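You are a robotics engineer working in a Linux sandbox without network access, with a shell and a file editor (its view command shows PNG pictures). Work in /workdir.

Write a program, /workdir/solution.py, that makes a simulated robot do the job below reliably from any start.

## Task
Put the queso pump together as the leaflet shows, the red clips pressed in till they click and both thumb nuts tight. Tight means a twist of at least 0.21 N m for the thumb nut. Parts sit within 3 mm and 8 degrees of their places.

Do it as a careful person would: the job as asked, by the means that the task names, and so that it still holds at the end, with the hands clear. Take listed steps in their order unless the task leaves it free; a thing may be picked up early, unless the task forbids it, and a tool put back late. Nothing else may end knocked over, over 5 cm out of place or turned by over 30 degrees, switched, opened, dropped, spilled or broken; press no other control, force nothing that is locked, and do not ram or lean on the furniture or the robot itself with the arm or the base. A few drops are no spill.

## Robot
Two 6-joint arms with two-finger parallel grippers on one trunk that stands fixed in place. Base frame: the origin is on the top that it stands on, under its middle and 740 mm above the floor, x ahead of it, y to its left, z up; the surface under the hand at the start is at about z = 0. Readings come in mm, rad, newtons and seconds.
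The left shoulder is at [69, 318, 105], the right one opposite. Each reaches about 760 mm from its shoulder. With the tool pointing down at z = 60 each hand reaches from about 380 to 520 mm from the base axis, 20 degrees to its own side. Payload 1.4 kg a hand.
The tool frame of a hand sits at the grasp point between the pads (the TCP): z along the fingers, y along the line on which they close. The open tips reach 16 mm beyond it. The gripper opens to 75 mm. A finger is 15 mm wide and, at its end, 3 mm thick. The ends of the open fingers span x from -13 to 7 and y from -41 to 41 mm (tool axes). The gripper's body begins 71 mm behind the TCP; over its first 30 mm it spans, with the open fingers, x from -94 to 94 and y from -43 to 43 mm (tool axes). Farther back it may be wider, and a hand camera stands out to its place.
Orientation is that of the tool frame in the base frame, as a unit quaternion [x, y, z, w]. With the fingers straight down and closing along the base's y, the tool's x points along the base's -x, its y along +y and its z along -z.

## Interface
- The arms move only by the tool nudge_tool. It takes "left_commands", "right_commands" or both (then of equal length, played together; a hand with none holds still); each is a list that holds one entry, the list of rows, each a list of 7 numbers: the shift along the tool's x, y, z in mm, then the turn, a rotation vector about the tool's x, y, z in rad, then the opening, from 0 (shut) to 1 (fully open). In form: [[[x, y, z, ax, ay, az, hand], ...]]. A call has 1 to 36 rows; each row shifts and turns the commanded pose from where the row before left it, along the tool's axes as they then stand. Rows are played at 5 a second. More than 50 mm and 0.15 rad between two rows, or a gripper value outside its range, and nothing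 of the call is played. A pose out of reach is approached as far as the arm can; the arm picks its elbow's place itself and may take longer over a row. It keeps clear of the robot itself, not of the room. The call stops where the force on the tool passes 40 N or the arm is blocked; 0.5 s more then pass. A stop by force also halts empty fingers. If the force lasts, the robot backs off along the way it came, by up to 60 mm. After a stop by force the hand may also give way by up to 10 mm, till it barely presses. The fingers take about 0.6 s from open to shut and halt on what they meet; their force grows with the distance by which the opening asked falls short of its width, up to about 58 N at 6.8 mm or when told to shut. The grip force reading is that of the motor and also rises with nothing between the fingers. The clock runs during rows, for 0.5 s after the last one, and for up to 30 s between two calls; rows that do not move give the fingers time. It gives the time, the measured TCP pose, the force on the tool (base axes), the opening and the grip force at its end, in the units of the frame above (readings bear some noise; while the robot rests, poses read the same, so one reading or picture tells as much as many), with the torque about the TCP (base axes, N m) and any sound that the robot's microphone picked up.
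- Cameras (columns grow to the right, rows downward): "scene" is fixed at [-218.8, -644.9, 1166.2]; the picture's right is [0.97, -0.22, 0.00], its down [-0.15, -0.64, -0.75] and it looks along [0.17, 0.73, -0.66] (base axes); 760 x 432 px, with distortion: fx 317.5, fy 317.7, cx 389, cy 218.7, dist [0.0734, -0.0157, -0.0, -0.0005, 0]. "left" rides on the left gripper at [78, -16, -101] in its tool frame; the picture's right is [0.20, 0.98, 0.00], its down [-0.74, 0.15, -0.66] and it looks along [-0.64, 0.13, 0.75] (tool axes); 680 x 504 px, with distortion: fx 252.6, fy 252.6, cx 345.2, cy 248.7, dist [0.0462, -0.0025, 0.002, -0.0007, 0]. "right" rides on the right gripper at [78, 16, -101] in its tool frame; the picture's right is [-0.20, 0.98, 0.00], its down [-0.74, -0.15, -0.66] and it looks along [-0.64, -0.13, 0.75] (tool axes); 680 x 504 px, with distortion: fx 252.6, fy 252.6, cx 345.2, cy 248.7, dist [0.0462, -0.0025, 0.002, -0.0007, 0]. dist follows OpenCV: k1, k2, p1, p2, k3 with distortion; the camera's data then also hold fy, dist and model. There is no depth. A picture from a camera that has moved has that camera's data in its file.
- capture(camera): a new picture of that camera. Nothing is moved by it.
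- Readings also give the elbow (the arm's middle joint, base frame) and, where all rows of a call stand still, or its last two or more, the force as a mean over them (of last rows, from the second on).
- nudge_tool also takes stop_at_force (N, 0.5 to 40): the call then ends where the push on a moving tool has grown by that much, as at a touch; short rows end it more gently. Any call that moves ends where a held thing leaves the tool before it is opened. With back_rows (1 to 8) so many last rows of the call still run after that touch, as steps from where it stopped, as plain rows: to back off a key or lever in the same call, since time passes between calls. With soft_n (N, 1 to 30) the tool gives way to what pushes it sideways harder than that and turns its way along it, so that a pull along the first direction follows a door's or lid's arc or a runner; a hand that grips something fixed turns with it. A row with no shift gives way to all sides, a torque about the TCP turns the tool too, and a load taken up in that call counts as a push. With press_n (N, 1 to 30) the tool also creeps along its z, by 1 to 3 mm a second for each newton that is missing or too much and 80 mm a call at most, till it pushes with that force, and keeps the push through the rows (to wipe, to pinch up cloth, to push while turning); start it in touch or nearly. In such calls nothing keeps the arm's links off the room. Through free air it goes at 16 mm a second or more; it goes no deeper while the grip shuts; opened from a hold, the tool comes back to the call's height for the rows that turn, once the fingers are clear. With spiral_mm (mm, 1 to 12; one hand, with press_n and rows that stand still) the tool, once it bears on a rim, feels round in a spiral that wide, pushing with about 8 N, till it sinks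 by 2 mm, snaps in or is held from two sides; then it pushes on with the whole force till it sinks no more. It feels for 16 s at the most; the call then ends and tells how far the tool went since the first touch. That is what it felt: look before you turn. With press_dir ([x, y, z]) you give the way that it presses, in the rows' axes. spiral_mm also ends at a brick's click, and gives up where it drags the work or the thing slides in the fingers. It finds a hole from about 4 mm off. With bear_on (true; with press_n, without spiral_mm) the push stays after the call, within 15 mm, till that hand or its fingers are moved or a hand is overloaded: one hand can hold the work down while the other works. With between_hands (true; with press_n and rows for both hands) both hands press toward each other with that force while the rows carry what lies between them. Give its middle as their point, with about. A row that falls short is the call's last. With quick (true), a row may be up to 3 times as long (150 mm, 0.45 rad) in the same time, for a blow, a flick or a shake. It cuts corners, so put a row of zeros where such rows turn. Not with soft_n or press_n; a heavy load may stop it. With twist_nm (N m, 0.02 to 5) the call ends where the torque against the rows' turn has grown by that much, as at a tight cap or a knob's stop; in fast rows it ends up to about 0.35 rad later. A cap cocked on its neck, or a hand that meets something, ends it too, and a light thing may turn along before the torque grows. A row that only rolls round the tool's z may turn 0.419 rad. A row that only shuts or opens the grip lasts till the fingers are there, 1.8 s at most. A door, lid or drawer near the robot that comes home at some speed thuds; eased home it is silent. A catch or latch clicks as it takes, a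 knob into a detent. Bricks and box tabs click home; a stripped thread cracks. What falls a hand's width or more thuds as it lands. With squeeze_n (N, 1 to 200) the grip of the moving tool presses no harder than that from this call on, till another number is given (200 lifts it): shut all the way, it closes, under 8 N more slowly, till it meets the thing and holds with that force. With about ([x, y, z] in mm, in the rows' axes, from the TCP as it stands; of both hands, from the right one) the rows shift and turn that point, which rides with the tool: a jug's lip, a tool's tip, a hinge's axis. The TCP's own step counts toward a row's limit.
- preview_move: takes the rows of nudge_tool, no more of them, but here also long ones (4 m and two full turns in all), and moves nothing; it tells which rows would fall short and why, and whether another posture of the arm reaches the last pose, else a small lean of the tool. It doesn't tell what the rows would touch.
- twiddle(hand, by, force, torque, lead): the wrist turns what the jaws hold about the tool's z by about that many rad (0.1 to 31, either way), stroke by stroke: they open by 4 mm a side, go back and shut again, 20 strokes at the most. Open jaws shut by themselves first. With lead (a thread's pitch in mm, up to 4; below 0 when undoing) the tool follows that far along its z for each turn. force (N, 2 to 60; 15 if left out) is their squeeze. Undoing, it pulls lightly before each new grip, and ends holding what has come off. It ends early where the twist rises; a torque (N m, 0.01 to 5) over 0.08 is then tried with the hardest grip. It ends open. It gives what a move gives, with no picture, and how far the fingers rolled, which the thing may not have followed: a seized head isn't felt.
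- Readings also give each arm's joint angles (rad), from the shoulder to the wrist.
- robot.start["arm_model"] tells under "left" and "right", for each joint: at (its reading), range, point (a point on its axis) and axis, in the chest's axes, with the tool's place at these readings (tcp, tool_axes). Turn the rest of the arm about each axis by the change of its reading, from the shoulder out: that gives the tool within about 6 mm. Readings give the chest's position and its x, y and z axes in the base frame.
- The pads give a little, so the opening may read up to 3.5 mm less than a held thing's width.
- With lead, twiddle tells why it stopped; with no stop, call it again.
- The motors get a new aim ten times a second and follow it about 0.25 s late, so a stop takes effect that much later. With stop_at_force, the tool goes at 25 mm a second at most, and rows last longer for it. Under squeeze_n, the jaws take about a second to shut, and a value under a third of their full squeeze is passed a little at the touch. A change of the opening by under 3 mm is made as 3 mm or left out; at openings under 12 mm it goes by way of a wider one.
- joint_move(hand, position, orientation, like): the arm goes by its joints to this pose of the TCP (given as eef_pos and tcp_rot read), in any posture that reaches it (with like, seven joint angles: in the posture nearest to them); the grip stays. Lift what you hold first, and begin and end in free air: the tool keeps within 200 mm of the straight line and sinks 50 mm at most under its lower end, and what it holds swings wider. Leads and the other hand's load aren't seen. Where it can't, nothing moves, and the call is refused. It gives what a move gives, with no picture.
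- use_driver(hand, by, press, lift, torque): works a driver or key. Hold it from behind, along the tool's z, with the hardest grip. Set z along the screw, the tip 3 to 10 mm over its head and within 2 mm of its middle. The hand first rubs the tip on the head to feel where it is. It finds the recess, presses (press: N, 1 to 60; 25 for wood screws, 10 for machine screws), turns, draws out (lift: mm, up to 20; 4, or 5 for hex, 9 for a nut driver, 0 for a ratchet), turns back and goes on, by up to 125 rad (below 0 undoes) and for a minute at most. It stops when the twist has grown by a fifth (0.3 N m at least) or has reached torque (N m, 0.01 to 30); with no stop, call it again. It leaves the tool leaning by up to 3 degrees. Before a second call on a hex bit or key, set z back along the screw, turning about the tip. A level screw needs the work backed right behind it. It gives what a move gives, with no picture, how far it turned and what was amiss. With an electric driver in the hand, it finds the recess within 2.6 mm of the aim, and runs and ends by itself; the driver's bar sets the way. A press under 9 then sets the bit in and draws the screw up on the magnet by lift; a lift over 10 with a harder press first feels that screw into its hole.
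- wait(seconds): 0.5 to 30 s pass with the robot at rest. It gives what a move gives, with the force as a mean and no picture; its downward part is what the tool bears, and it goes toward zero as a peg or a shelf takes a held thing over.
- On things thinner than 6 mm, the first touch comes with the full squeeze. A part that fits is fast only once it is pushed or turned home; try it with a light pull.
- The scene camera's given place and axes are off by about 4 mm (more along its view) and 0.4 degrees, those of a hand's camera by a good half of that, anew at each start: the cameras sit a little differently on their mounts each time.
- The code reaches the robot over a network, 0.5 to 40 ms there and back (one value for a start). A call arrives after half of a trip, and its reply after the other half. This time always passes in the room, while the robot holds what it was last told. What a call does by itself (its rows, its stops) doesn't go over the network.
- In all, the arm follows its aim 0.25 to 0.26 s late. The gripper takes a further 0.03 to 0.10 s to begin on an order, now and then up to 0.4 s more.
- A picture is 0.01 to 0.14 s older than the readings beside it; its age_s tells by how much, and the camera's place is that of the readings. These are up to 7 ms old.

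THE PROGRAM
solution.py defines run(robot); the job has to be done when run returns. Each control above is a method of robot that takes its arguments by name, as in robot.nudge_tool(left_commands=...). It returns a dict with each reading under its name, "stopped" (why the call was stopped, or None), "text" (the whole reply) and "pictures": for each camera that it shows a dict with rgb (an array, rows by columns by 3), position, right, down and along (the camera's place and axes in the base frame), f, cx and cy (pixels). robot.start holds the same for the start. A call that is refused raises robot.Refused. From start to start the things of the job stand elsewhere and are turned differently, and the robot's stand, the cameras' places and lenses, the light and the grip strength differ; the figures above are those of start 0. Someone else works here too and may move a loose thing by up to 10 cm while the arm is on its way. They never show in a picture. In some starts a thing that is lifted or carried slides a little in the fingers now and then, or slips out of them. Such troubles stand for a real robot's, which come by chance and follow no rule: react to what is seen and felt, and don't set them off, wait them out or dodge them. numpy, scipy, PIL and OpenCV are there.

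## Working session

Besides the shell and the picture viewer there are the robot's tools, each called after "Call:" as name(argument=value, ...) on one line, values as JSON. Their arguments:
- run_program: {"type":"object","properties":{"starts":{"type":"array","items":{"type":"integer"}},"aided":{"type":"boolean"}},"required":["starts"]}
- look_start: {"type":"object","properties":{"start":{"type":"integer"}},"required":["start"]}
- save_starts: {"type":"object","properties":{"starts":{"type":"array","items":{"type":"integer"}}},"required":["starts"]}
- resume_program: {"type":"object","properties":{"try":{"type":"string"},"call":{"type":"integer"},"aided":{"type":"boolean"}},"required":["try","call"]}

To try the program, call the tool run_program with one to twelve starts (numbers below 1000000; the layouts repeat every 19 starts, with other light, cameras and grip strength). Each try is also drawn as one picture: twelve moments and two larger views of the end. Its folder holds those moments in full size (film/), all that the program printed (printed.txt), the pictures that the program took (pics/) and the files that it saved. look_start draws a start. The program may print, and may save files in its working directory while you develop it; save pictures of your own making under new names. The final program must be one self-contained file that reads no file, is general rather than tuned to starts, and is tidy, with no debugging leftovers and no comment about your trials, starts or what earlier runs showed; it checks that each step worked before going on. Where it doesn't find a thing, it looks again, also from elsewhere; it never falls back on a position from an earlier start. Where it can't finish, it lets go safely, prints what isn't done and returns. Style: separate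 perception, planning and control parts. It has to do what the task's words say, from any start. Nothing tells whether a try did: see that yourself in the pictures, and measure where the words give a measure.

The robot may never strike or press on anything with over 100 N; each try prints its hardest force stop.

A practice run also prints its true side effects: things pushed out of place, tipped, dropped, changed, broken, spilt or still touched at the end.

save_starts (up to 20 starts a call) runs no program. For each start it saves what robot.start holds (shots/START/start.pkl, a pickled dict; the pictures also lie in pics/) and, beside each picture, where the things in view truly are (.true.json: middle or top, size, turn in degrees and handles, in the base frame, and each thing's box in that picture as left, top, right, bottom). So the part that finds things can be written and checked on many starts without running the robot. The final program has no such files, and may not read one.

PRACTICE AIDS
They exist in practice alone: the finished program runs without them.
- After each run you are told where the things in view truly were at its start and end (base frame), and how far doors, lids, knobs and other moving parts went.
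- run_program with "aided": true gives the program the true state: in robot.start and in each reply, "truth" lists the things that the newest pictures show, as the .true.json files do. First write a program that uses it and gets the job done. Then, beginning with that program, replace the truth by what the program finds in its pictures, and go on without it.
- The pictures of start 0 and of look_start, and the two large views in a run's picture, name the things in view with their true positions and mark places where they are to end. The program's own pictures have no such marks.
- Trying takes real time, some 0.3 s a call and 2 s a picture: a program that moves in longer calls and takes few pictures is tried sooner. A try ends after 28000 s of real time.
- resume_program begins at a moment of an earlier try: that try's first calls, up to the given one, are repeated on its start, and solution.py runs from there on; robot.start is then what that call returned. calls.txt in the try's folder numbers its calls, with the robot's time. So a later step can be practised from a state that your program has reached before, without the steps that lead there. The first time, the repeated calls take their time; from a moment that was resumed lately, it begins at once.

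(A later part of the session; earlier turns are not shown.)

View /workdir/v.png

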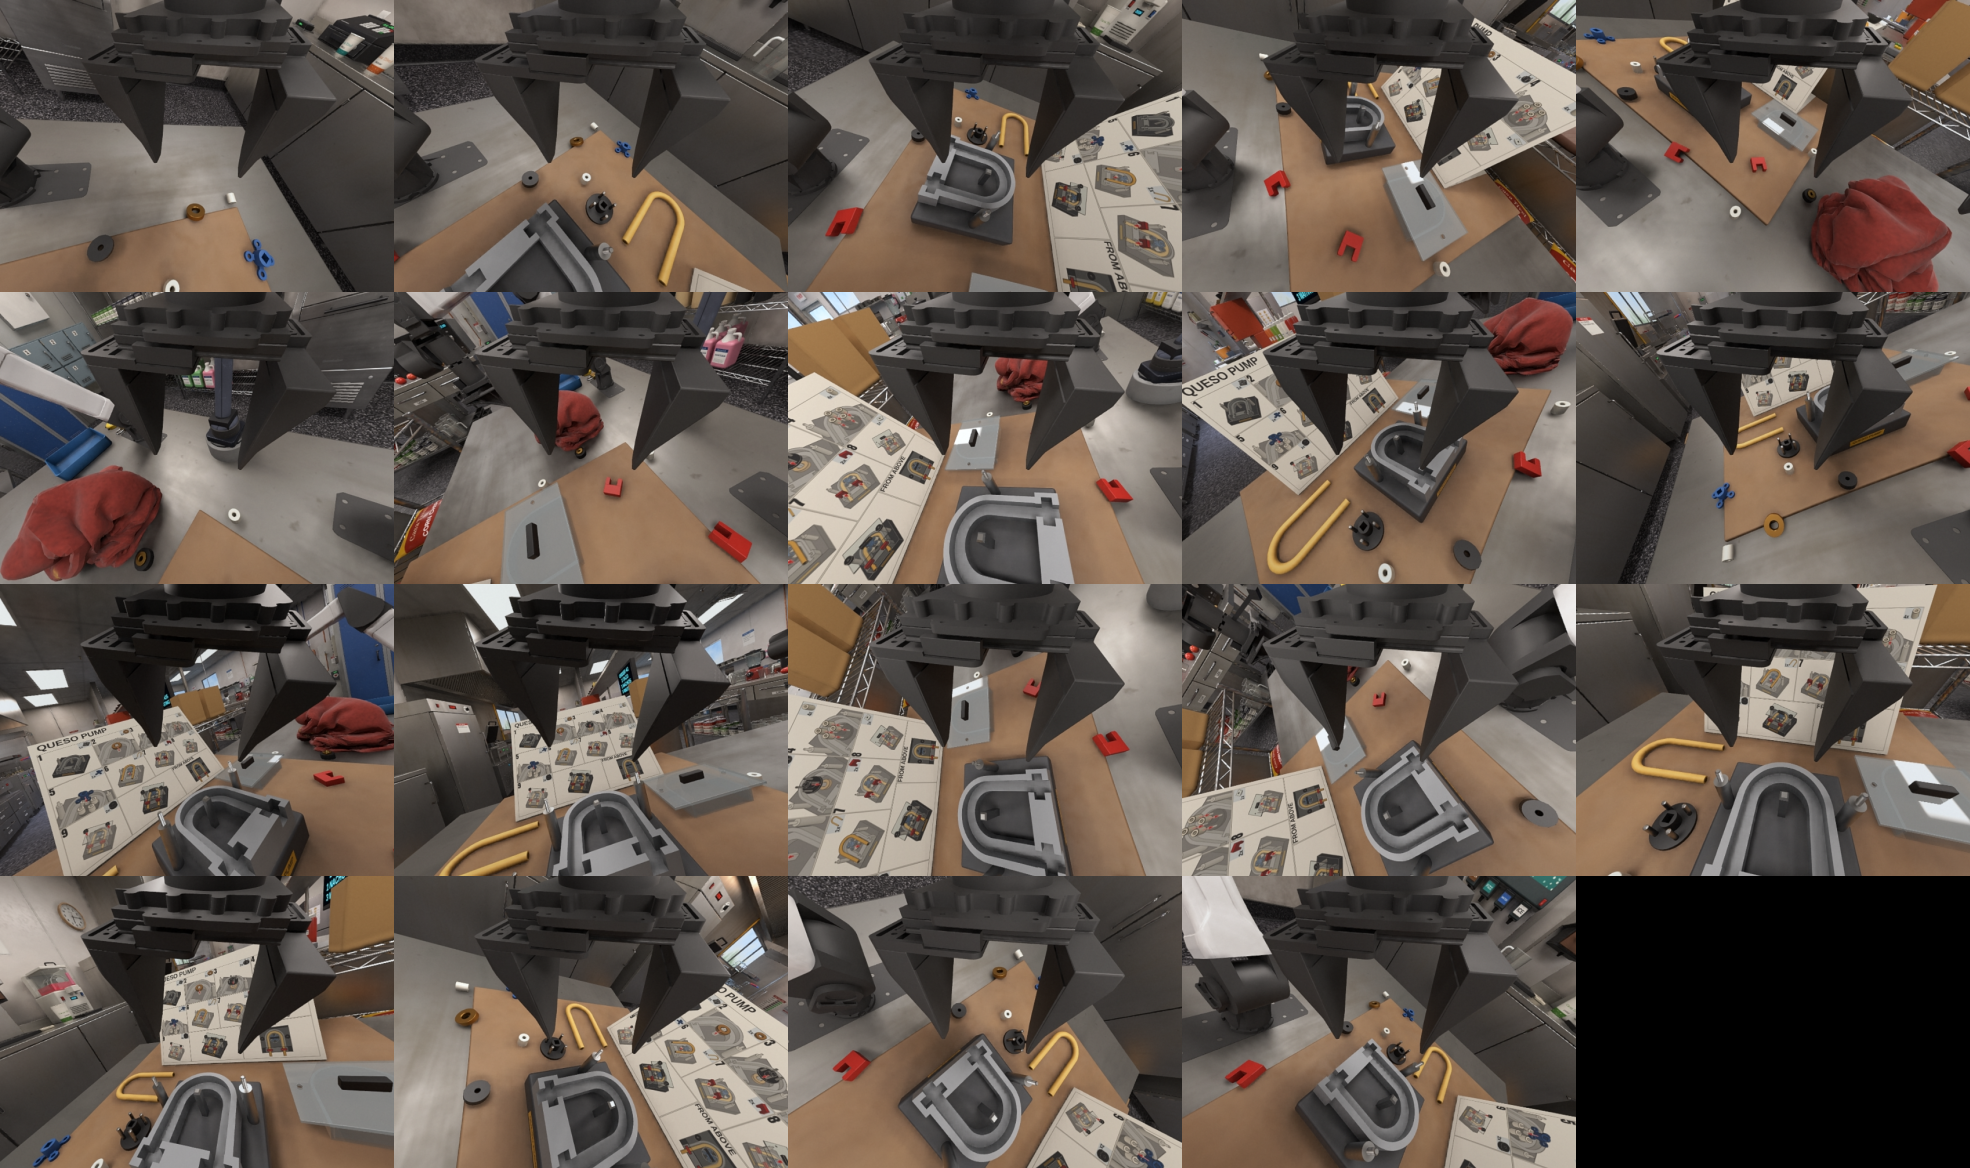

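Call:
run_program(starts=[2,3,4,5,6,7,8,9,10,12,16,17], aided=true)

```text
start 2: the program ran to its end; ended at 57 s after 41 calls; force stops 0; side effects: none; picture: runs/008_start2/film.png
truly, at the start (base frame, mm): pump housing middle [300.0, 279.0, 70.0], turned 79.0 degrees; bronze bush middle [195.0, 684.0, 14.0], turned -166.0 degrees; black rotor middle [295.0, 534.0, 29.0], turned -91.0 degrees; white roller middle [281.0, 617.0, 22.0], turned 34.0 degrees; white roller middle [184.0, 582.0, 22.0], turned -72.0 degrees; white roller middle [214.0, 44.0, 22.0], turned 2.0 degrees; white roller middle [307.0, 133.0, 22.0], turned -94.0 degrees; blue retainer middle [398.0, 687.0, 20.0], turned 52.0 degrees; pump tube middle [421.0, 552.0, 19.0], turned -6.0 degrees; clear cover middle [398.0, 69.0, 35.0], turned -95.0 degrees; red tube clip middle [174.0, 180.0, 18.0], turned -137.0 degrees; red tube clip middle [428.0, 298.0, 18.0], turned -89.0 degrees; thumb nut middle [140.0, 228.0, 9.0], turned -102.0 degrees; thumb nut middle [272.0, -17.0, 9.0], turned -45.0 degrees; brown prep board middle [436.0, 350.0, 6.0], turned -90.0 degrees; queso pump leaflet middle [603.0, 350.0, 145.0], turned -90.0 degrees
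truly, at the end (base frame, mm): pump housing middle [300.0, 279.0, 70.0], turned 79.0 degrees; bronze bush middle [195.0, 684.0, 14.0], turned -166.0 degrees; black rotor middle [295.0, 534.0, 29.0], turned -91.0 degrees; white roller middle [281.0, 617.0, 22.0], turned 34.0 degrees; white roller middle [184.0, 582.0, 22.0], turned -72.0 degrees; white roller middle [214.0, 44.0, 22.0], turned 2.0 degrees; white roller middle [307.0, 133.0, 22.0], turned -94.0 degrees; blue retainer middle [398.0, 687.0, 20.0], turned 52.0 degrees; pump tube middle [421.0, 552.0, 19.0], turned -6.0 degrees; clear cover middle [398.0, 69.0, 35.0], turned -95.0 degrees; red tube clip middle [174.0, 180.0, 18.0], turned -137.0 degrees; red tube clip middle [428.0, 298.0, 18.0], turned -89.0 degrees; thumb nut middle [140.0, 228.0, 9.0], turned -102.0 degrees; thumb nut middle [272.0, -17.0, 9.0], turned -45.0 degrees; loose red shirt middle [272.0, -147.0, 44.0], its own corners (two of the hem, then the upper outer ends) [[177.0, -157.0, 5.0], [282.0, -128.0, 2.0], [192.0, -277.0, 12.0], [202.0, -88.0, 1.0]], the middle of its top edge [383.0, -180.0, 5.0], 12% lying open; brown prep board middle [436.0, 350.0, 6.0], turned -90.0 degrees
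19 pictures; sim 57.1 real 71.32437014579773 waited 70.83167886734009

start 3: the program ran to its end; ended at 68 s after 41 calls; force stops 0; side effects: none; picture: runs/008_start3/film.png
truly, at the start (base frame, mm): pump housing middle [309.0, 355.0, 70.0], turned -88.0 degrees; bronze bush middle [165.0, 571.0, 17.0], turned 81.0 degrees; black rotor middle [256.0, 661.0, 29.0], turned 9.0 degrees; white roller middle [458.0, 467.0, 22.0], turned 37.0 degrees; white roller middle [350.0, 505.0, 22.0], turned -39.0 degrees; white roller middle [191.0, -5.0, 9.0], turned -2.0 degrees; white roller middle [272.0, 30.0, 22.0], turned 117.0 degrees; blue retainer middle [404.0, 484.0, 22.0], turned -179.0 degrees; pump tube middle [415.0, 627.0, 19.0], turned 176.0 degrees; clear cover middle [401.0, 142.0, 35.0], turned -88.0 degrees; red tube clip middle [173.0, 386.0, 18.0], turned 125.0 degrees; red tube clip middle [160.0, 144.0, 18.0], turned -51.0 degrees; thumb nut middle [263.0, 196.0, 21.0], turned -38.0 degrees; thumb nut middle [286.0, 134.0, 21.0], turned -88.0 degrees; loose red shirt middle [272.0, -147.0, 44.0], its own corners (two of the hem, then the upper outer ends) [[177.0, -157.0, 5.0], [282.0, -128.0, 2.0], [192.0, -277.0, 12.0], [202.0, -88.0, 1.0]], the middle of its top edge [383.0, -180.0, 5.0], 12% lying open; brown prep board middle [420.0, 358.0, 6.0], turned -88.0 degrees
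truly, at the end (base frame, mm): pump housing middle [309.0, 355.0, 70.0], turned -88.0 degrees; bronze bush middle [165.0, 571.0, 17.0], turned 81.0 degrees; white roller middle [191.0, -5.0, 9.0], turned -2.0 degrees; white roller middle [272.0, 30.0, 22.0], turned 117.0 degrees; blue retainer middle [404.0, 484.0, 22.0], turned -179.0 degrees; pump tube middle [415.0, 627.0, 19.0], turned 176.0 degrees; clear cover middle [401.0, 142.0, 35.0], turned -88.0 degrees; red tube clip middle [173.0, 386.0, 18.0], turned 125.0 degrees; red tube clip middle [160.0, 144.0, 18.0], turned -51.0 degrees; thumb nut middle [263.0, 196.0, 21.0], turned -38.0 degrees; thumb nut middle [286.0, 134.0, 21.0], turned -88.0 degrees; loose red shirt middle [272.0, -147.0, 44.0], its own corners (two of the hem, then the upper outer ends) [[177.0, -157.0, 5.0], [282.0, -128.0, 2.0], [192.0, -277.0, 12.0], [202.0, -88.0, 1.0]], the middle of its top edge [383.0, -180.0, 5.0], 12% lying open; brown prep board middle [420.0, 358.0, 6.0], turned -88.0 degrees; queso pump leaflet middle [587.0, 363.0, 145.0], turned -88.0 degrees
19 pictures; sim 68.0 real 76.25942468643188 waited 75.91668653488159

start 4: the program ran to its end; ended at 65 s after 41 calls; force stops 0; side effects: none; picture: runs/008_start4/film.png
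truly, at the start (base frame, mm): pump housing middle [325.0, 350.0, 70.0], turned -90.0 degrees; bronze bush middle [470.0, 414.0, 17.0], turned -119.0 degrees; black rotor middle [415.0, 533.0, 29.0], turned -62.0 degrees; white roller middle [262.0, 697.0, 9.0], turned -172.0 degrees; white roller middle [144.0, 479.0, 9.0], turned 89.0 degrees; white roller middle [223.0, -14.0, 9.0], turned 180.0 degrees; white roller middle [247.0, 108.0, 22.0], turned -3.0 degrees; blue retainer middle [308.0, 567.0, 22.0], turned -84.0 degrees; pump tube middle [464.0, 668.0, 19.0], turned 114.0 degrees; clear cover middle [411.0, 135.0, 35.0], turned -90.0 degrees; red tube clip middle [159.0, 159.0, 15.0], turned -76.0 degrees; red tube clip middle [319.0, 140.0, 18.0], turned -149.0 degrees; thumb nut middle [155.0, 388.0, 14.0], turned 127.0 degrees; thumb nut middle [358.0, 10.0, 14.0], turned 178.0 degrees; loose red shirt middle [272.0, -147.0, 44.0], its own corners (two of the hem, then the upper outer ends) [[177.0, -157.0, 5.0], [282.0, -128.0, 2.0], [192.0, -277.0, 12.0], [202.0, -88.0, 1.0]], the middle of its top edge [383.0, -180.0, 5.0], 12% lying open; brown prep board middle [436.0, 350.0, 6.0], turned -90.0 degrees
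truly, at the end (base frame, mm): pump housing middle [325.0, 350.0, 70.0], turned -90.0 degrees; bronze bush middle [470.0, 414.0, 17.0], turned -119.0 degrees; black rotor middle [415.0, 533.0, 29.0], turned -62.0 degrees; white roller middle [262.0, 697.0, 9.0], turned -172.0 degrees; white roller middle [144.0, 479.0, 9.0], turned 89.0 degrees; white roller middle [223.0, -14.0, 9.0], turned 180.0 degrees; white roller middle [247.0, 108.0, 22.0], turned -3.0 degrees; blue retainer middle [308.0, 567.0, 22.0], turned -84.0 degrees; pump tube middle [464.0, 668.0, 19.0], turned 114.0 degrees; clear cover middle [411.0, 135.0, 35.0], turned -90.0 degrees; red tube clip middle [159.0, 159.0, 15.0], turned -76.0 degrees; red tube clip middle [319.0, 140.0, 18.0], turned -149.0 degrees; thumb nut middle [155.0, 388.0, 14.0], turned 127.0 degrees; thumb nut middle [358.0, 10.0, 14.0], turned 178.0 degrees; loose red shirt middle [272.0, -147.0, 44.0], its own corners (two of the hem, then the upper outer ends) [[177.0, -157.0, 5.0], [282.0, -128.0, 2.0], [192.0, -277.0, 12.0], [202.0, -88.0, 1.0]], the middle of its top edge [383.0, -180.0, 5.0], 12% lying open; brown prep board middle [436.0, 350.0, 6.0], turned -90.0 degrees
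19 pictures; sim 65.0 real 78.45314311981201 waited 78.04756474494934

start 5: the program ran to its end; ended at 107 s after 70 calls; force stops 0; side effects: none; picture: runs/008_start5/film.png
truly, at the start (base frame, mm): pump housing middle [325.0, -50.0, 70.0], turned -90.0 degrees; bronze bush middle [458.0, 4.0, 17.0], turned -19.0 degrees; black rotor middle [290.0, 152.0, 29.0], turned 2.0 degrees; white roller middle [228.0, 174.0, 22.0], turned 20.0 degrees; white roller middle [478.0, 69.0, 22.0], turned 169.0 degrees; white roller middle [180.0, -362.0, 22.0], turned -92.0 degrees; white roller middle [479.0, -172.0, 22.0], turned 75.0 degrees; blue retainer middle [219.0, 265.0, 22.0], turned 125.0 degrees; pump tube middle [494.0, 248.0, 19.0], turned 108.0 degrees; clear cover middle [420.0, -349.0, 35.0], turned -169.0 degrees; red tube clip middle [309.0, -173.0, 18.0], turned -38.0 degrees; red tube clip middle [243.0, -390.0, 14.0], turned -17.0 degrees; thumb nut middle [155.0, -40.0, 14.0], turned 8.0 degrees; thumb nut middle [443.0, -213.0, 21.0], turned 97.0 degrees; brown prep board middle [436.0, -50.0, 6.0], turned -90.0 degrees; loose red shirt middle [272.0, -547.0, 44.0], its own corners (two of the hem, then the upper outer ends) [[177.0, -557.0, 5.0], [282.0, -528.0, 2.0], [192.0, -677.0, 12.0], [202.0, -488.0, 1.0]], the middle of its top edge [383.0, -580.0, 5.0], 12% lying open
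truly, at the end (base frame, mm): pump housing middle [325.0, -50.0, 70.0], turned -90.0 degrees; bronze bush middle [458.0, 4.0, 17.0], turned -19.0 degrees; black rotor middle [290.0, 152.0, 29.0], turned 2.0 degrees; white roller middle [228.0, 174.0, 22.0], turned 20.0 degrees; white roller middle [478.0, 69.0, 22.0], turned 169.0 degrees; white roller middle [180.0, -362.0, 22.0], turned -92.0 degrees; white roller middle [479.0, -172.0, 22.0], turned 75.0 degrees; blue retainer middle [219.0, 265.0, 22.0], turned 125.0 degrees; pump tube middle [494.0, 248.0, 19.0], turned 108.0 degrees; clear cover middle [420.0, -349.0, 35.0], turned -169.0 degrees; red tube clip middle [309.0, -173.0, 18.0], turned -38.0 degrees; red tube clip middle [243.0, -390.0, 14.0], turned -17.0 degrees; thumb nut middle [155.0, -40.0, 14.0], turned 8.0 degrees; thumb nut middle [443.0, -213.0, 21.0], turned 97.0 degrees; loose red shirt middle [272.0, -547.0, 44.0], its own corners (two of the hem, then the upper outer ends) [[177.0, -557.0, 5.0], [282.0, -528.0, 2.0], [192.0, -677.0, 12.0], [202.0, -488.0, 1.0]], the middle of its top edge [383.0, -580.0, 5.0], 12% lying open
32 pictures; sim 106.5 real 123.04978942871094 waited 122.45598816871643

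start 6: the program ran to its end; ended at 60 s after 41 calls; force stops 0; side effects: none; picture: runs/008_start6/film.png
truly, at the start (base frame, mm): pump housing middle [303.0, 352.0, 70.0], turned -176.0 degrees; bronze bush middle [176.0, 614.0, 17.0], turned -18.0 degrees; black rotor middle [282.0, 496.0, 29.0], turned 72.0 degrees; white roller middle [175.0, 527.0, 22.0], turned 174.0 degrees; white roller middle [285.0, 646.0, 22.0], turned -143.0 degrees; white roller middle [194.0, 66.0, 22.0], turned 164.0 degrees; white roller middle [193.0, 140.0, 22.0], turned -36.0 degrees; blue retainer middle [207.0, 684.0, 21.0], turned 43.0 degrees; pump tube middle [421.0, 572.0, 19.0], turned 0.0 degrees; clear cover middle [362.0, 51.0, 35.0], turned -85.0 degrees; red tube clip middle [129.0, 423.0, 6.0], turned -130.0 degrees; red tube clip middle [262.0, 76.0, 18.0], turned -95.0 degrees; thumb nut middle [271.0, 174.0, 21.0], turned -74.0 degrees; thumb nut middle [440.0, 262.0, 21.0], turned 64.0 degrees; brown prep board middle [436.0, 350.0, 6.0], turned -90.0 degrees; queso pump leaflet middle [603.0, 350.0, 145.0], turned -90.0 degrees
truly, at the end (base frame, mm): pump housing middle [303.0, 352.0, 70.0], turned -176.0 degrees; bronze bush middle [176.0, 614.0, 17.0], turned -18.0 degrees; black rotor middle [282.0, 496.0, 29.0], turned 72.0 degrees; white roller middle [175.0, 527.0, 22.0], turned 174.0 degrees; white roller middle [285.0, 646.0, 22.0], turned -143.0 degrees; white roller middle [194.0, 66.0, 22.0], turned 164.0 degrees; white roller middle [193.0, 140.0, 22.0], turned -36.0 degrees; blue retainer middle [207.0, 684.0, 21.0], turned 43.0 degrees; pump tube middle [421.0, 572.0, 19.0], turned 0.0 degrees; clear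 cover middle [362.0, 51.0, 35.0], turned -85.0 degrees; red tube clip middle [129.0, 423.0, 6.0], turned -130.0 degrees; red tube clip middle [262.0, 76.0, 18.0], turned -95.0 degrees; thumb nut middle [271.0, 174.0, 21.0], turned -74.0 degrees; thumb nut middle [440.0, 262.0, 21.0], turned 64.0 degrees; loose red shirt middle [272.0, -147.0, 44.0], its own corners (two of the hem, then the upper outer ends) [[177.0, -157.0, 5.0], [282.0, -128.0, 2.0], [192.0, -277.0, 12.0], [202.0, -88.0, 1.0]], the middle of its top edge [383.0, -180.0, 5.0], 12% lying open; brown prep board middle [436.0, 350.0, 6.0], turned -90.0 degrees
19 pictures; sim 59.5 real 70.67198610305786 waited 70.33904004096985

start 7: the program ran to its end; ended at 105 s after 70 calls; force stops 0; side effects: none; picture: runs/008_start7/film.png
truly, at the start (base frame, mm): pump housing middle [325.0, -50.0, 70.0], turned -90.0 degrees; bronze bush middle [458.0, 40.0, 17.0], turned -10.0 degrees; black rotor middle [297.0, 115.0, 29.0], turned 149.0 degrees; white roller middle [243.0, 181.0, 22.0], turned 44.0 degrees; white roller middle [145.0, 250.0, 9.0], turned -86.0 degrees; white roller middle [188.0, -369.0, 22.0], turned 21.0 degrees; white roller middle [437.0, -143.0, 22.0], turned -7.0 degrees; blue retainer middle [311.0, 262.0, 22.0], turned -20.0 degrees; pump tube middle [421.0, 172.0, 19.0], turned 0.0 degrees; clear cover middle [411.0, -265.0, 35.0], turned -90.0 degrees; red tube clip middle [180.0, -90.0, 18.0], turned 130.0 degrees; red tube clip middle [310.0, -388.0, 13.0], turned -46.0 degrees; thumb nut middle [133.0, -99.0, 9.0], turned -9.0 degrees; thumb nut middle [323.0, -278.0, 21.0], turned -179.0 degrees; brown prep board middle [436.0, -50.0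, 6.0], turned -90.0 degrees; loose red shirt middle [272.0, -547.0, 44.0], its own corners (two of the hem, then the upper outer ends) [[177.0, -557.0, 5.0], [282.0, -528.0, 2.0], [192.0, -677.0, 12.0], [202.0, -488.0, 1.0]], the middle of its top edge [383.0, -580.0, 5.0], 12% lying open
truly, at the end (base frame, mm): pump housing middle [325.0, -50.0, 70.0], turned -90.0 degrees; bronze bush middle [458.0, 40.0, 17.0], turned -10.0 degrees; black rotor middle [297.0, 115.0, 29.0], turned 149.0 degrees; white roller middle [243.0, 181.0, 22.0], turned 44.0 degrees; white roller middle [145.0, 250.0, 9.0], turned -86.0 degrees; white roller middle [188.0, -369.0, 22.0], turned 21.0 degrees; white roller middle [437.0, -143.0, 22.0], turned -7.0 degrees; blue retainer middle [311.0, 262.0, 22.0], turned -20.0 degrees; pump tube middle [421.0, 172.0, 19.0], turned 0.0 degrees; clear cover middle [411.0, -265.0, 35.0], turned -90.0 degrees; red tube clip middle [180.0, -90.0, 18.0], turned 130.0 degrees; red tube clip middle [310.0, -388.0, 13.0], turned -46.0 degrees; thumb nut middle [133.0, -99.0, 9.0], turned -9.0 degrees; thumb nut middle [323.0, -278.0, 21.0], turned -179.0 degrees; loose red shirt middle [272.0, -547.0, 44.0], its own corners (two of the hem, then the upper outer ends) [[177.0, -557.0, 5.0], [282.0, -528.0, 2.0], [192.0, -677.0, 12.0], [202.0, -488.0, 1.0]], the middle of its top edge [383.0, -580.0, 5.0], 12% lying open
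32 pictures; sim 105.1 real 112.4764039516449 waited 111.85657262802124

start 8: the program ran to its end; ended at 66 s after 41 calls; force stops 0; side effects: none; picture: runs/008_start8/film.png
truly, at the start (base frame, mm): pump housing middle [325.0, 350.0, 70.0], turned -90.0 degrees; bronze bush middle [303.0, 564.0, 17.0], turned 114.0 degrees; black rotor middle [157.0, 682.0, 26.0], turned -167.0 degrees; white roller middle [380.0, 463.0, 22.0], turned -158.0 degrees; white roller middle [234.0, 527.0, 22.0], turned 3.0 degrees; white roller middle [154.0, 62.0, 10.0], turned 160.0 degrees; white roller middle [258.0, 68.0, 22.0], turned -73.0 degrees; blue retainer middle [287.0, 661.0, 22.0], turned -142.0 degrees; pump tube middle [421.0, 572.0, 19.0], turned 0.0 degrees; clear cover middle [411.0, 135.0, 35.0], turned -90.0 degrees; red tube clip middle [169.0, 372.0, 18.0], turned -179.0 degrees; red tube clip middle [226.0, 135.0, 29.0], turned -90.0 degrees; thumb nut middle [276.0, 150.0, 21.0], turned 59.0 degrees; thumb nut middle [462.0, 265.0, 21.0], turned 178.0 degrees; loose red shirt middle [272.0, -147.0, 44.0], its own corners (two of the hem, then the upper outer ends) [[177.0, -157.0, 5.0], [282.0, -128.0, 2.0], [192.0, -277.0, 12.0], [202.0, -88.0, 1.0]], the middle of its top edge [383.0, -180.0, 5.0], 12% lying open; brown prep board middle [436.0, 350.0, 6.0], turned -90.0 degrees
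truly, at the end (base frame, mm): pump housing middle [325.0, 350.0, 70.0], turned -90.0 degrees; bronze bush middle [303.0, 564.0, 17.0], turned 114.0 degrees; black rotor middle [157.0, 682.0, 26.0], turned -167.0 degrees; white roller middle [380.0, 463.0, 22.0], turned -158.0 degrees; white roller middle [234.0, 527.0, 22.0], turned 3.0 degrees; white roller middle [154.0, 62.0, 10.0], turned 160.0 degrees; white roller middle [258.0, 68.0, 22.0], turned -73.0 degrees; blue retainer middle [287.0, 661.0, 22.0], turned -142.0 degrees; pump tube middle [421.0, 572.0, 19.0], turned 0.0 degrees; clear cover middle [411.0, 135.0, 35.0], turned -90.0 degrees; red tube clip middle [169.0, 372.0, 18.0], turned -179.0 degrees; red tube clip middle [226.0, 135.0, 29.0], turned -90.0 degrees; thumb nut middle [276.0, 150.0, 21.0], turned 59.0 degrees; thumb nut middle [462.0, 265.0, 21.0], turned 178.0 degrees; loose red shirt middle [272.0, -147.0, 44.0], its own corners (two of the hem, then the upper outer ends) [[177.0, -157.0, 5.0], [282.0, -128.0, 2.0], [192.0, -277.0, 12.0], [202.0, -88.0, 1.0]], the middle of its top edge [383.0, -180.0, 5.0], 12% lying open; brown prep board middle [436.0, 350.0, 6.0], turned -90.0 degrees
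19 pictures; sim 65.9 real 71.72376322746277 waited 71.3732042312622

start 9: the program ran to its end; ended at 61 s after 41 calls; force stops 0; side effects: none; picture: runs/008_start9/film.png
truly, at the start (base frame, mm): pump housing middle [325.0, 350.0, 70.0], turned -90.0 degrees; black rotor middle [456.0, 387.0, 29.0], turned -78.0 degrees; white roller middle [246.0, 661.0, 22.0], turned 162.0 degrees; white roller middle [213.0, -8.0, 10.0], turned -84.0 degrees; white roller middle [305.0, 86.0, 22.0], turned -129.0 degrees; pump tube middle [421.0, 572.0, 19.0], turned 0.0 degrees; clear cover middle [402.0, 46.0, 35.0], turned 93.0 degrees; red tube clip middle [210.0, 268.0, 18.0], turned 167.0 degrees; red tube clip middle [240.0, 79.0, 18.0], turned 63.0 degrees; thumb nut middle [182.0, 396.0, 21.0], turned 124.0 degrees; thumb nut middle [447.0, 171.0, 21.0], turned 116.0 degrees; brown prep board middle [436.0, 350.0, 6.0], turned -90.0 degrees; queso pump leaflet middle [603.0, 350.0, 145.0], turned -90.0 degrees; loose red shirt middle [272.0, -147.0, 44.0], its own corners (two of the hem, then the upper outer ends) [[177.0, -157.0, 5.0], [282.0, -128.0, 2.0], [192.0, -277.0, 12.0], [202.0, -88.0, 1.0]], the middle of its top edge [383.0, -180.0, 5.0], 12% lying open
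truly, at the end (base frame, mm): pump housing middle [325.0, 350.0, 70.0], turned -90.0 degrees; bronze bush middle [179.0, 580.0, 17.0], turned -155.0 degrees; black rotor middle [456.0, 387.0, 29.0], turned -78.0 degrees; white roller middle [168.0, 512.0, 22.0], turned -130.0 degrees; white roller middle [246.0, 661.0, 22.0], turned 162.0 degrees; white roller middle [213.0, -8.0, 10.0], turned -84.0 degrees; white roller middle [305.0, 86.0, 22.0], turned -129.0 degrees; blue retainer middle [290.0, 581.0, 22.0], turned -103.0 degrees; pump tube middle [421.0, 572.0, 19.0], turned 0.0 degrees; clear cover middle [402.0, 46.0, 35.0], turned 93.0 degrees; red tube clip middle [210.0, 268.0, 18.0], turned 167.0 degrees; red tube clip middle [240.0, 79.0, 18.0], turned 63.0 degrees; thumb nut middle [182.0, 396.0, 21.0], turned 124.0 degrees; thumb nut middle [447.0, 171.0, 21.0], turned 116.0 degrees; loose red shirt middle [272.0, -147.0, 44.0], its own corners (two of the hem, then the upper outer ends) [[177.0, -157.0, 5.0], [282.0, -128.0, 2.0], [192.0, -277.0, 12.0], [202.0, -88.0, 1.0]], the middle of its top edge [383.0, -180.0, 5.0], 12% lying open; brown prep board middle [436.0, 350.0, 6.0], turned -90.0 degrees
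19 pictures; sim 61.3 real 71.01362442970276 waited 70.62651634216309

start 10: the program ran to its end; ended at 61 s after 41 calls; force stops 0; side effects: none; picture: runs/008_start10/film.png
truly, at the start (base frame, mm): pump housing middle [316.0, 356.0, 70.0], turned -87.0 degrees; black rotor middle [183.0, 670.0, 29.0], turned -173.0 degrees; white roller middle [160.0, 51.0, 10.0], turned -147.0 degrees; white roller middle [271.0, 36.0, 22.0], turned -69.0 degrees; blue retainer middle [304.0, 570.0, 22.0], turned -87.0 degrees; pump tube middle [402.0, 582.0, 19.0], turned 3.0 degrees; clear cover middle [411.0, 145.0, 35.0], turned -87.0 degrees; red tube clip middle [142.0, 295.0, 13.0], turned 135.0 degrees; thumb nut middle [240.0, 227.0, 21.0], turned 163.0 degrees; thumb nut middle [257.0, 98.0, 21.0], turned 126.0 degrees; brown prep board middle [427.0, 361.0, 6.0], turned -87.0 degrees; queso pump leaflet middle [594.0, 368.0, 145.0], turned -87.0 degrees; loose red shirt middle [272.0, -147.0, 44.0], its own corners (two of the hem, then the upper outer ends) [[177.0, -157.0, 5.0], [282.0, -128.0, 2.0], [192.0, -277.0, 12.0], [202.0, -88.0, 1.0]], the middle of its top edge [383.0, -180.0, 5.0], 12% lying open
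truly, at the end (base frame, mm): pump housing middle [316.0, 356.0, 70.0], turned -87.0 degrees; bronze bush middle [251.0, 680.0, 17.0], turned -109.0 degrees; black rotor middle [183.0, 670.0, 29.0], turned -173.0 degrees; white roller middle [318.0, 663.0, 22.0], turned -33.0 degrees; white roller middle [180.0, 485.0, 22.0], turned 146.0 degrees; white roller middle [160.0, 51.0, 10.0], turned -147.0 degrees; white roller middle [271.0, 36.0, 22.0], turned -69.0 degrees; blue retainer middle [304.0, 570.0, 22.0], turned -87.0 degrees; pump tube middle [402.0, 582.0, 19.0], turned 3.0 degrees; clear cover middle [411.0, 145.0, 35.0], turned -87.0 degrees; red tube clip middle [142.0, 295.0, 13.0], turned 135.0 degrees; red tube clip middle [266.0, 477.0, 18.0], turned 156.0 degrees; thumb nut middle [240.0, 227.0, 21.0], turned 163.0 degrees; thumb nut middle [257.0, 98.0, 21.0], turned 126.0 degrees; loose red shirt middle [272.0, -147.0, 44.0], its own corners (two of the hem, then the upper outer ends) [[177.0, -157.0, 5.0], [282.0, -128.0, 2.0], [192.0, -277.0, 12.0], [202.0, -88.0, 1.0]], the middle of its top edge [383.0, -180.0, 5.0], 12% lying open; brown prep board middle [427.0, 361.0, 6.0], turned -87.0 degrees
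19 pictures; sim 60.8 real 77.14514899253845 waited 76.74236392974854

start 12: the program ran to its end; ended at 105 s after 70 calls; force stops 0; side effects: none; picture: runs/008_start12/film.png
truly, at the start (base frame, mm): pump housing middle [325.0, -50.0, 70.0], turned -90.0 degrees; bronze bush middle [158.0, 155.0, 13.0], turned -87.0 degrees; black rotor middle [453.0, 31.0, 29.0], turned 87.0 degrees; white roller middle [280.0, 210.0, 22.0], turned -2.0 degrees; white roller middle [393.0, 69.0, 22.0], turned -126.0 degrees; white roller middle [223.0, -421.0, 10.0], turned 96.0 degrees; white roller middle [235.0, -403.0, 9.0], turned -6.0 degrees; blue retainer middle [289.0, 111.0, 22.0], turned -91.0 degrees; pump tube middle [428.0, 194.0, 19.0], turned 12.0 degrees; clear cover middle [411.0, -265.0, 35.0], turned -90.0 degrees; red tube clip middle [120.0, -58.0, 6.0], turned -82.0 degrees; red tube clip middle [464.0, -71.0, 18.0], turned 79.0 degrees; thumb nut middle [156.0, 69.0, 14.0], turned -2.0 degrees; thumb nut middle [314.0, -316.0, 21.0], turned 39.0 degrees; brown prep board middle [436.0, -50.0, 6.0], turned -90.0 degrees; loose red shirt middle [272.0, -547.0, 44.0], its own corners (two of the hem, then the upper outer ends) [[177.0, -557.0, 5.0], [282.0, -528.0, 2.0], [192.0, -677.0, 12.0], [202.0, -488.0, 1.0]], the middle of its top edge [383.0, -580.0, 5.0], 12% lying open
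truly, at the end (base frame, mm): pump housing middle [325.0, -50.0, 70.0], turned -90.0 degrees; bronze bush middle [158.0, 155.0, 13.0], turned -87.0 degrees; black rotor middle [453.0, 31.0, 29.0], turned 87.0 degrees; white roller middle [280.0, 210.0, 22.0], turned -2.0 degrees; white roller middle [393.0, 69.0, 22.0], turned -126.0 degrees; white roller middle [223.0, -421.0, 10.0], turned 96.0 degrees; white roller middle [235.0, -403.0, 9.0], turned -6.0 degrees; blue retainer middle [289.0, 111.0, 22.0], turned -91.0 degrees; pump tube middle [428.0, 194.0, 19.0], turned 12.0 degrees; clear cover middle [411.0, -265.0, 35.0], turned -90.0 degrees; red tube clip middle [120.0, -58.0, 6.0], turned -82.0 degrees; red tube clip middle [464.0, -71.0, 18.0], turned 79.0 degrees; thumb nut middle [156.0, 69.0, 14.0], turned -2.0 degrees; thumb nut middle [314.0, -316.0, 21.0], turned 39.0 degrees; loose red shirt middle [272.0, -547.0, 44.0], its own corners (two of the hem, then the upper outer ends) [[177.0, -557.0, 5.0], [282.0, -528.0, 2.0], [192.0, -677.0, 12.0], [202.0, -488.0, 1.0]], the middle of its top edge [383.0, -580.0, 5.0], 12% lying open
32 pictures; sim 105.5 real 110.41366910934448 waited 109.83584666252136

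start 16: the program ran to its end; ended at 114 s after 68 calls; force stops 0; side effects: none; picture: runs/008_start16/film.png
truly, at the start (base frame, mm): pump housing middle [212.0, 69.0, 68.0], turned 2.0 degrees; bronze bush middle [407.0, 67.0, 17.0], turned -102.0 degrees; black rotor middle [186.0, 359.0, 29.0], turned 86.0 degrees; white roller middle [276.0, 277.0, 22.0], turned -46.0 degrees; white roller middle [444.0, 190.0, 22.0], turned -24.0 degrees; white roller middle [327.0, -163.0, 22.0], turned 111.0 degrees; blue retainer middle [283.0, 360.0, 22.0], turned 44.0 degrees; pump tube middle [415.0, 339.0, 19.0], turned -7.0 degrees; clear cover middle [411.0, -165.0, 35.0], turned -90.0 degrees; red tube clip middle [263.0, -103.0, 18.0], turned -92.0 degrees; red tube clip middle [357.0, 54.0, 18.0], turned -81.0 degrees; thumb nut middle [149.0, -63.0, 15.0], turned 112.0 degrees; thumb nut middle [344.0, -291.0, 14.0], turned 50.0 degrees; loose red shirt middle [272.0, -447.0, 44.0], its own corners (two of the hem, then the upper outer ends) [[177.0, -457.0, 5.0], [282.0, -428.0, 2.0], [192.0, -577.0, 12.0], [202.0, -388.0, 1.0]], the middle of its top edge [383.0, -480.0, 5.0], 12% lying open; brown prep board middle [436.0, 50.0, 6.0], turned -90.0 degrees; queso pump leaflet middle [603.0, 50.0, 145.0], turned -90.0 degrees
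truly, at the end (base frame, mm): pump housing middle [212.0, 69.0, 68.0], turned 2.0 degrees; bronze bush middle [407.0, 67.0, 17.0], turned -102.0 degrees; black rotor middle [186.0, 359.0, 29.0], turned 86.0 degrees; white roller middle [276.0, 277.0, 22.0], turned -46.0 degrees; white roller middle [444.0, 190.0, 22.0], turned -24.0 degrees; white roller middle [327.0, -163.0, 22.0], turned 111.0 degrees; blue retainer middle [283.0, 360.0, 22.0], turned 44.0 degrees; pump tube middle [415.0, 339.0, 19.0], turned -7.0 degrees; clear cover middle [411.0, -165.0, 35.0], turned -90.0 degrees; red tube clip middle [263.0, -103.0, 18.0], turned -92.0 degrees; red tube clip middle [357.0, 54.0, 18.0], turned -81.0 degrees; thumb nut middle [149.0, -63.0, 15.0], turned 112.0 degrees; thumb nut middle [344.0, -291.0, 14.0], turned 50.0 degrees; loose red shirt middle [272.0, -447.0, 44.0], its own corners (two of the hem, then the upper outer ends) [[177.0, -457.0, 5.0], [282.0, -428.0, 2.0], [192.0, -577.0, 12.0], [202.0, -388.0, 1.0]], the middle of its top edge [383.0, -480.0, 5.0], 12% lying open
no free path for the right arm
31 pictures; sim 113.9 real 122.0460467338562 waited 120.50242352485657

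start 17: the program ran to its end; ended at 57 s after 41 calls; force stops 0; side effects: none; picture: runs/008_start17/film.png
truly, at the start (base frame, mm): pump housing middle [223.0, 336.0, 68.0], turned -2.0 degrees; bronze bush middle [404.0, 388.0, 17.0], turned -48.0 degrees; black rotor middle [400.0, 523.0, 29.0], turned 147.0 degrees; white roller middle [429.0, 330.0, 22.0], turned -129.0 degrees; white roller middle [231.0, 25.0, 22.0], turned 140.0 degrees; white roller middle [322.0, 34.0, 22.0], turned 10.0 degrees; blue retainer middle [181.0, 567.0, 22.0], turned -93.0 degrees; pump tube middle [330.0, 641.0, 19.0], turned -96.0 degrees; clear cover middle [411.0, 135.0, 35.0], turned -90.0 degrees; red tube clip middle [257.0, 148.0, 18.0], turned 96.0 degrees; thumb nut middle [258.0, 204.0, 21.0], turned 125.0 degrees; thumb nut middle [277.0, 79.0, 21.0], turned 118.0 degrees; brown prep board middle [436.0, 350.0, 6.0], turned -90.0 degrees; queso pump leaflet middle [603.0, 350.0, 145.0], turned -90.0 degrees; loose red shirt middle [272.0, -147.0, 44.0], its own corners (two of the hem, then the upper outer ends) [[177.0, -157.0, 5.0], [282.0, -128.0, 2.0], [192.0, -277.0, 12.0], [202.0, -88.0, 1.0]], the middle of its top edge [383.0, -180.0, 5.0], 12% lying open; folded crew shirt middle [346.0, -278.0, -289.0], turned -89.0 degrees
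truly, at the end (base frame, mm): pump housing middle [223.0, 336.0, 68.0], turned -2.0 degrees; bronze bush middle [404.0, 388.0, 17.0], turned -48.0 degrees; black rotor middle [400.0, 523.0, 29.0], turned 147.0 degrees; white roller middle [429.0, 330.0, 22.0], turned -129.0 degrees; white roller middle [232.0, 474.0, 22.0], turned 9.0 degrees; white roller middle [231.0, 25.0, 22.0], turned 140.0 degrees; white roller middle [322.0, 34.0, 22.0], turned 10.0 degrees; blue retainer middle [181.0, 567.0, 22.0], turned -93.0 degrees; pump tube middle [330.0, 641.0, 19.0], turned -96.0 degrees; clear cover middle [411.0, 135.0, 35.0], turned -90.0 degrees; red tube clip middle [257.0, 148.0, 18.0], turned 96.0 degrees; thumb nut middle [258.0, 204.0, 21.0], turned 125.0 degrees; thumb nut middle [277.0, 79.0, 21.0], turned 118.0 degrees; loose red shirt middle [272.0, -147.0, 44.0], its own corners (two of the hem, then the upper outer ends) [[177.0, -157.0, 5.0], [282.0, -128.0, 2.0], [192.0, -277.0, 12.0], [202.0, -88.0, 1.0]], the middle of its top edge [383.0, -180.0, 5.0], 12% lying open; brown prep board middle [436.0, 350.0, 6.0], turned -90.0 degrees; queso pump leaflet middle [603.0, 350.0, 145.0], turned -90.0 degrees
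19 pictures; sim 57.5 real 67.79153108596802 waited 67.45813941955566
```

```bash
df -h /workdir | tail -1; du -sh /workdir/runs; free -m
```

```text
/dev/vda        252G  2.6G   79G   4% /
1.1G	/workdir/runs
               total        used        free      shared  buff/cache   available
Mem:            3984         361        2757          13        1095        3623
Swap:              0           0           0
```

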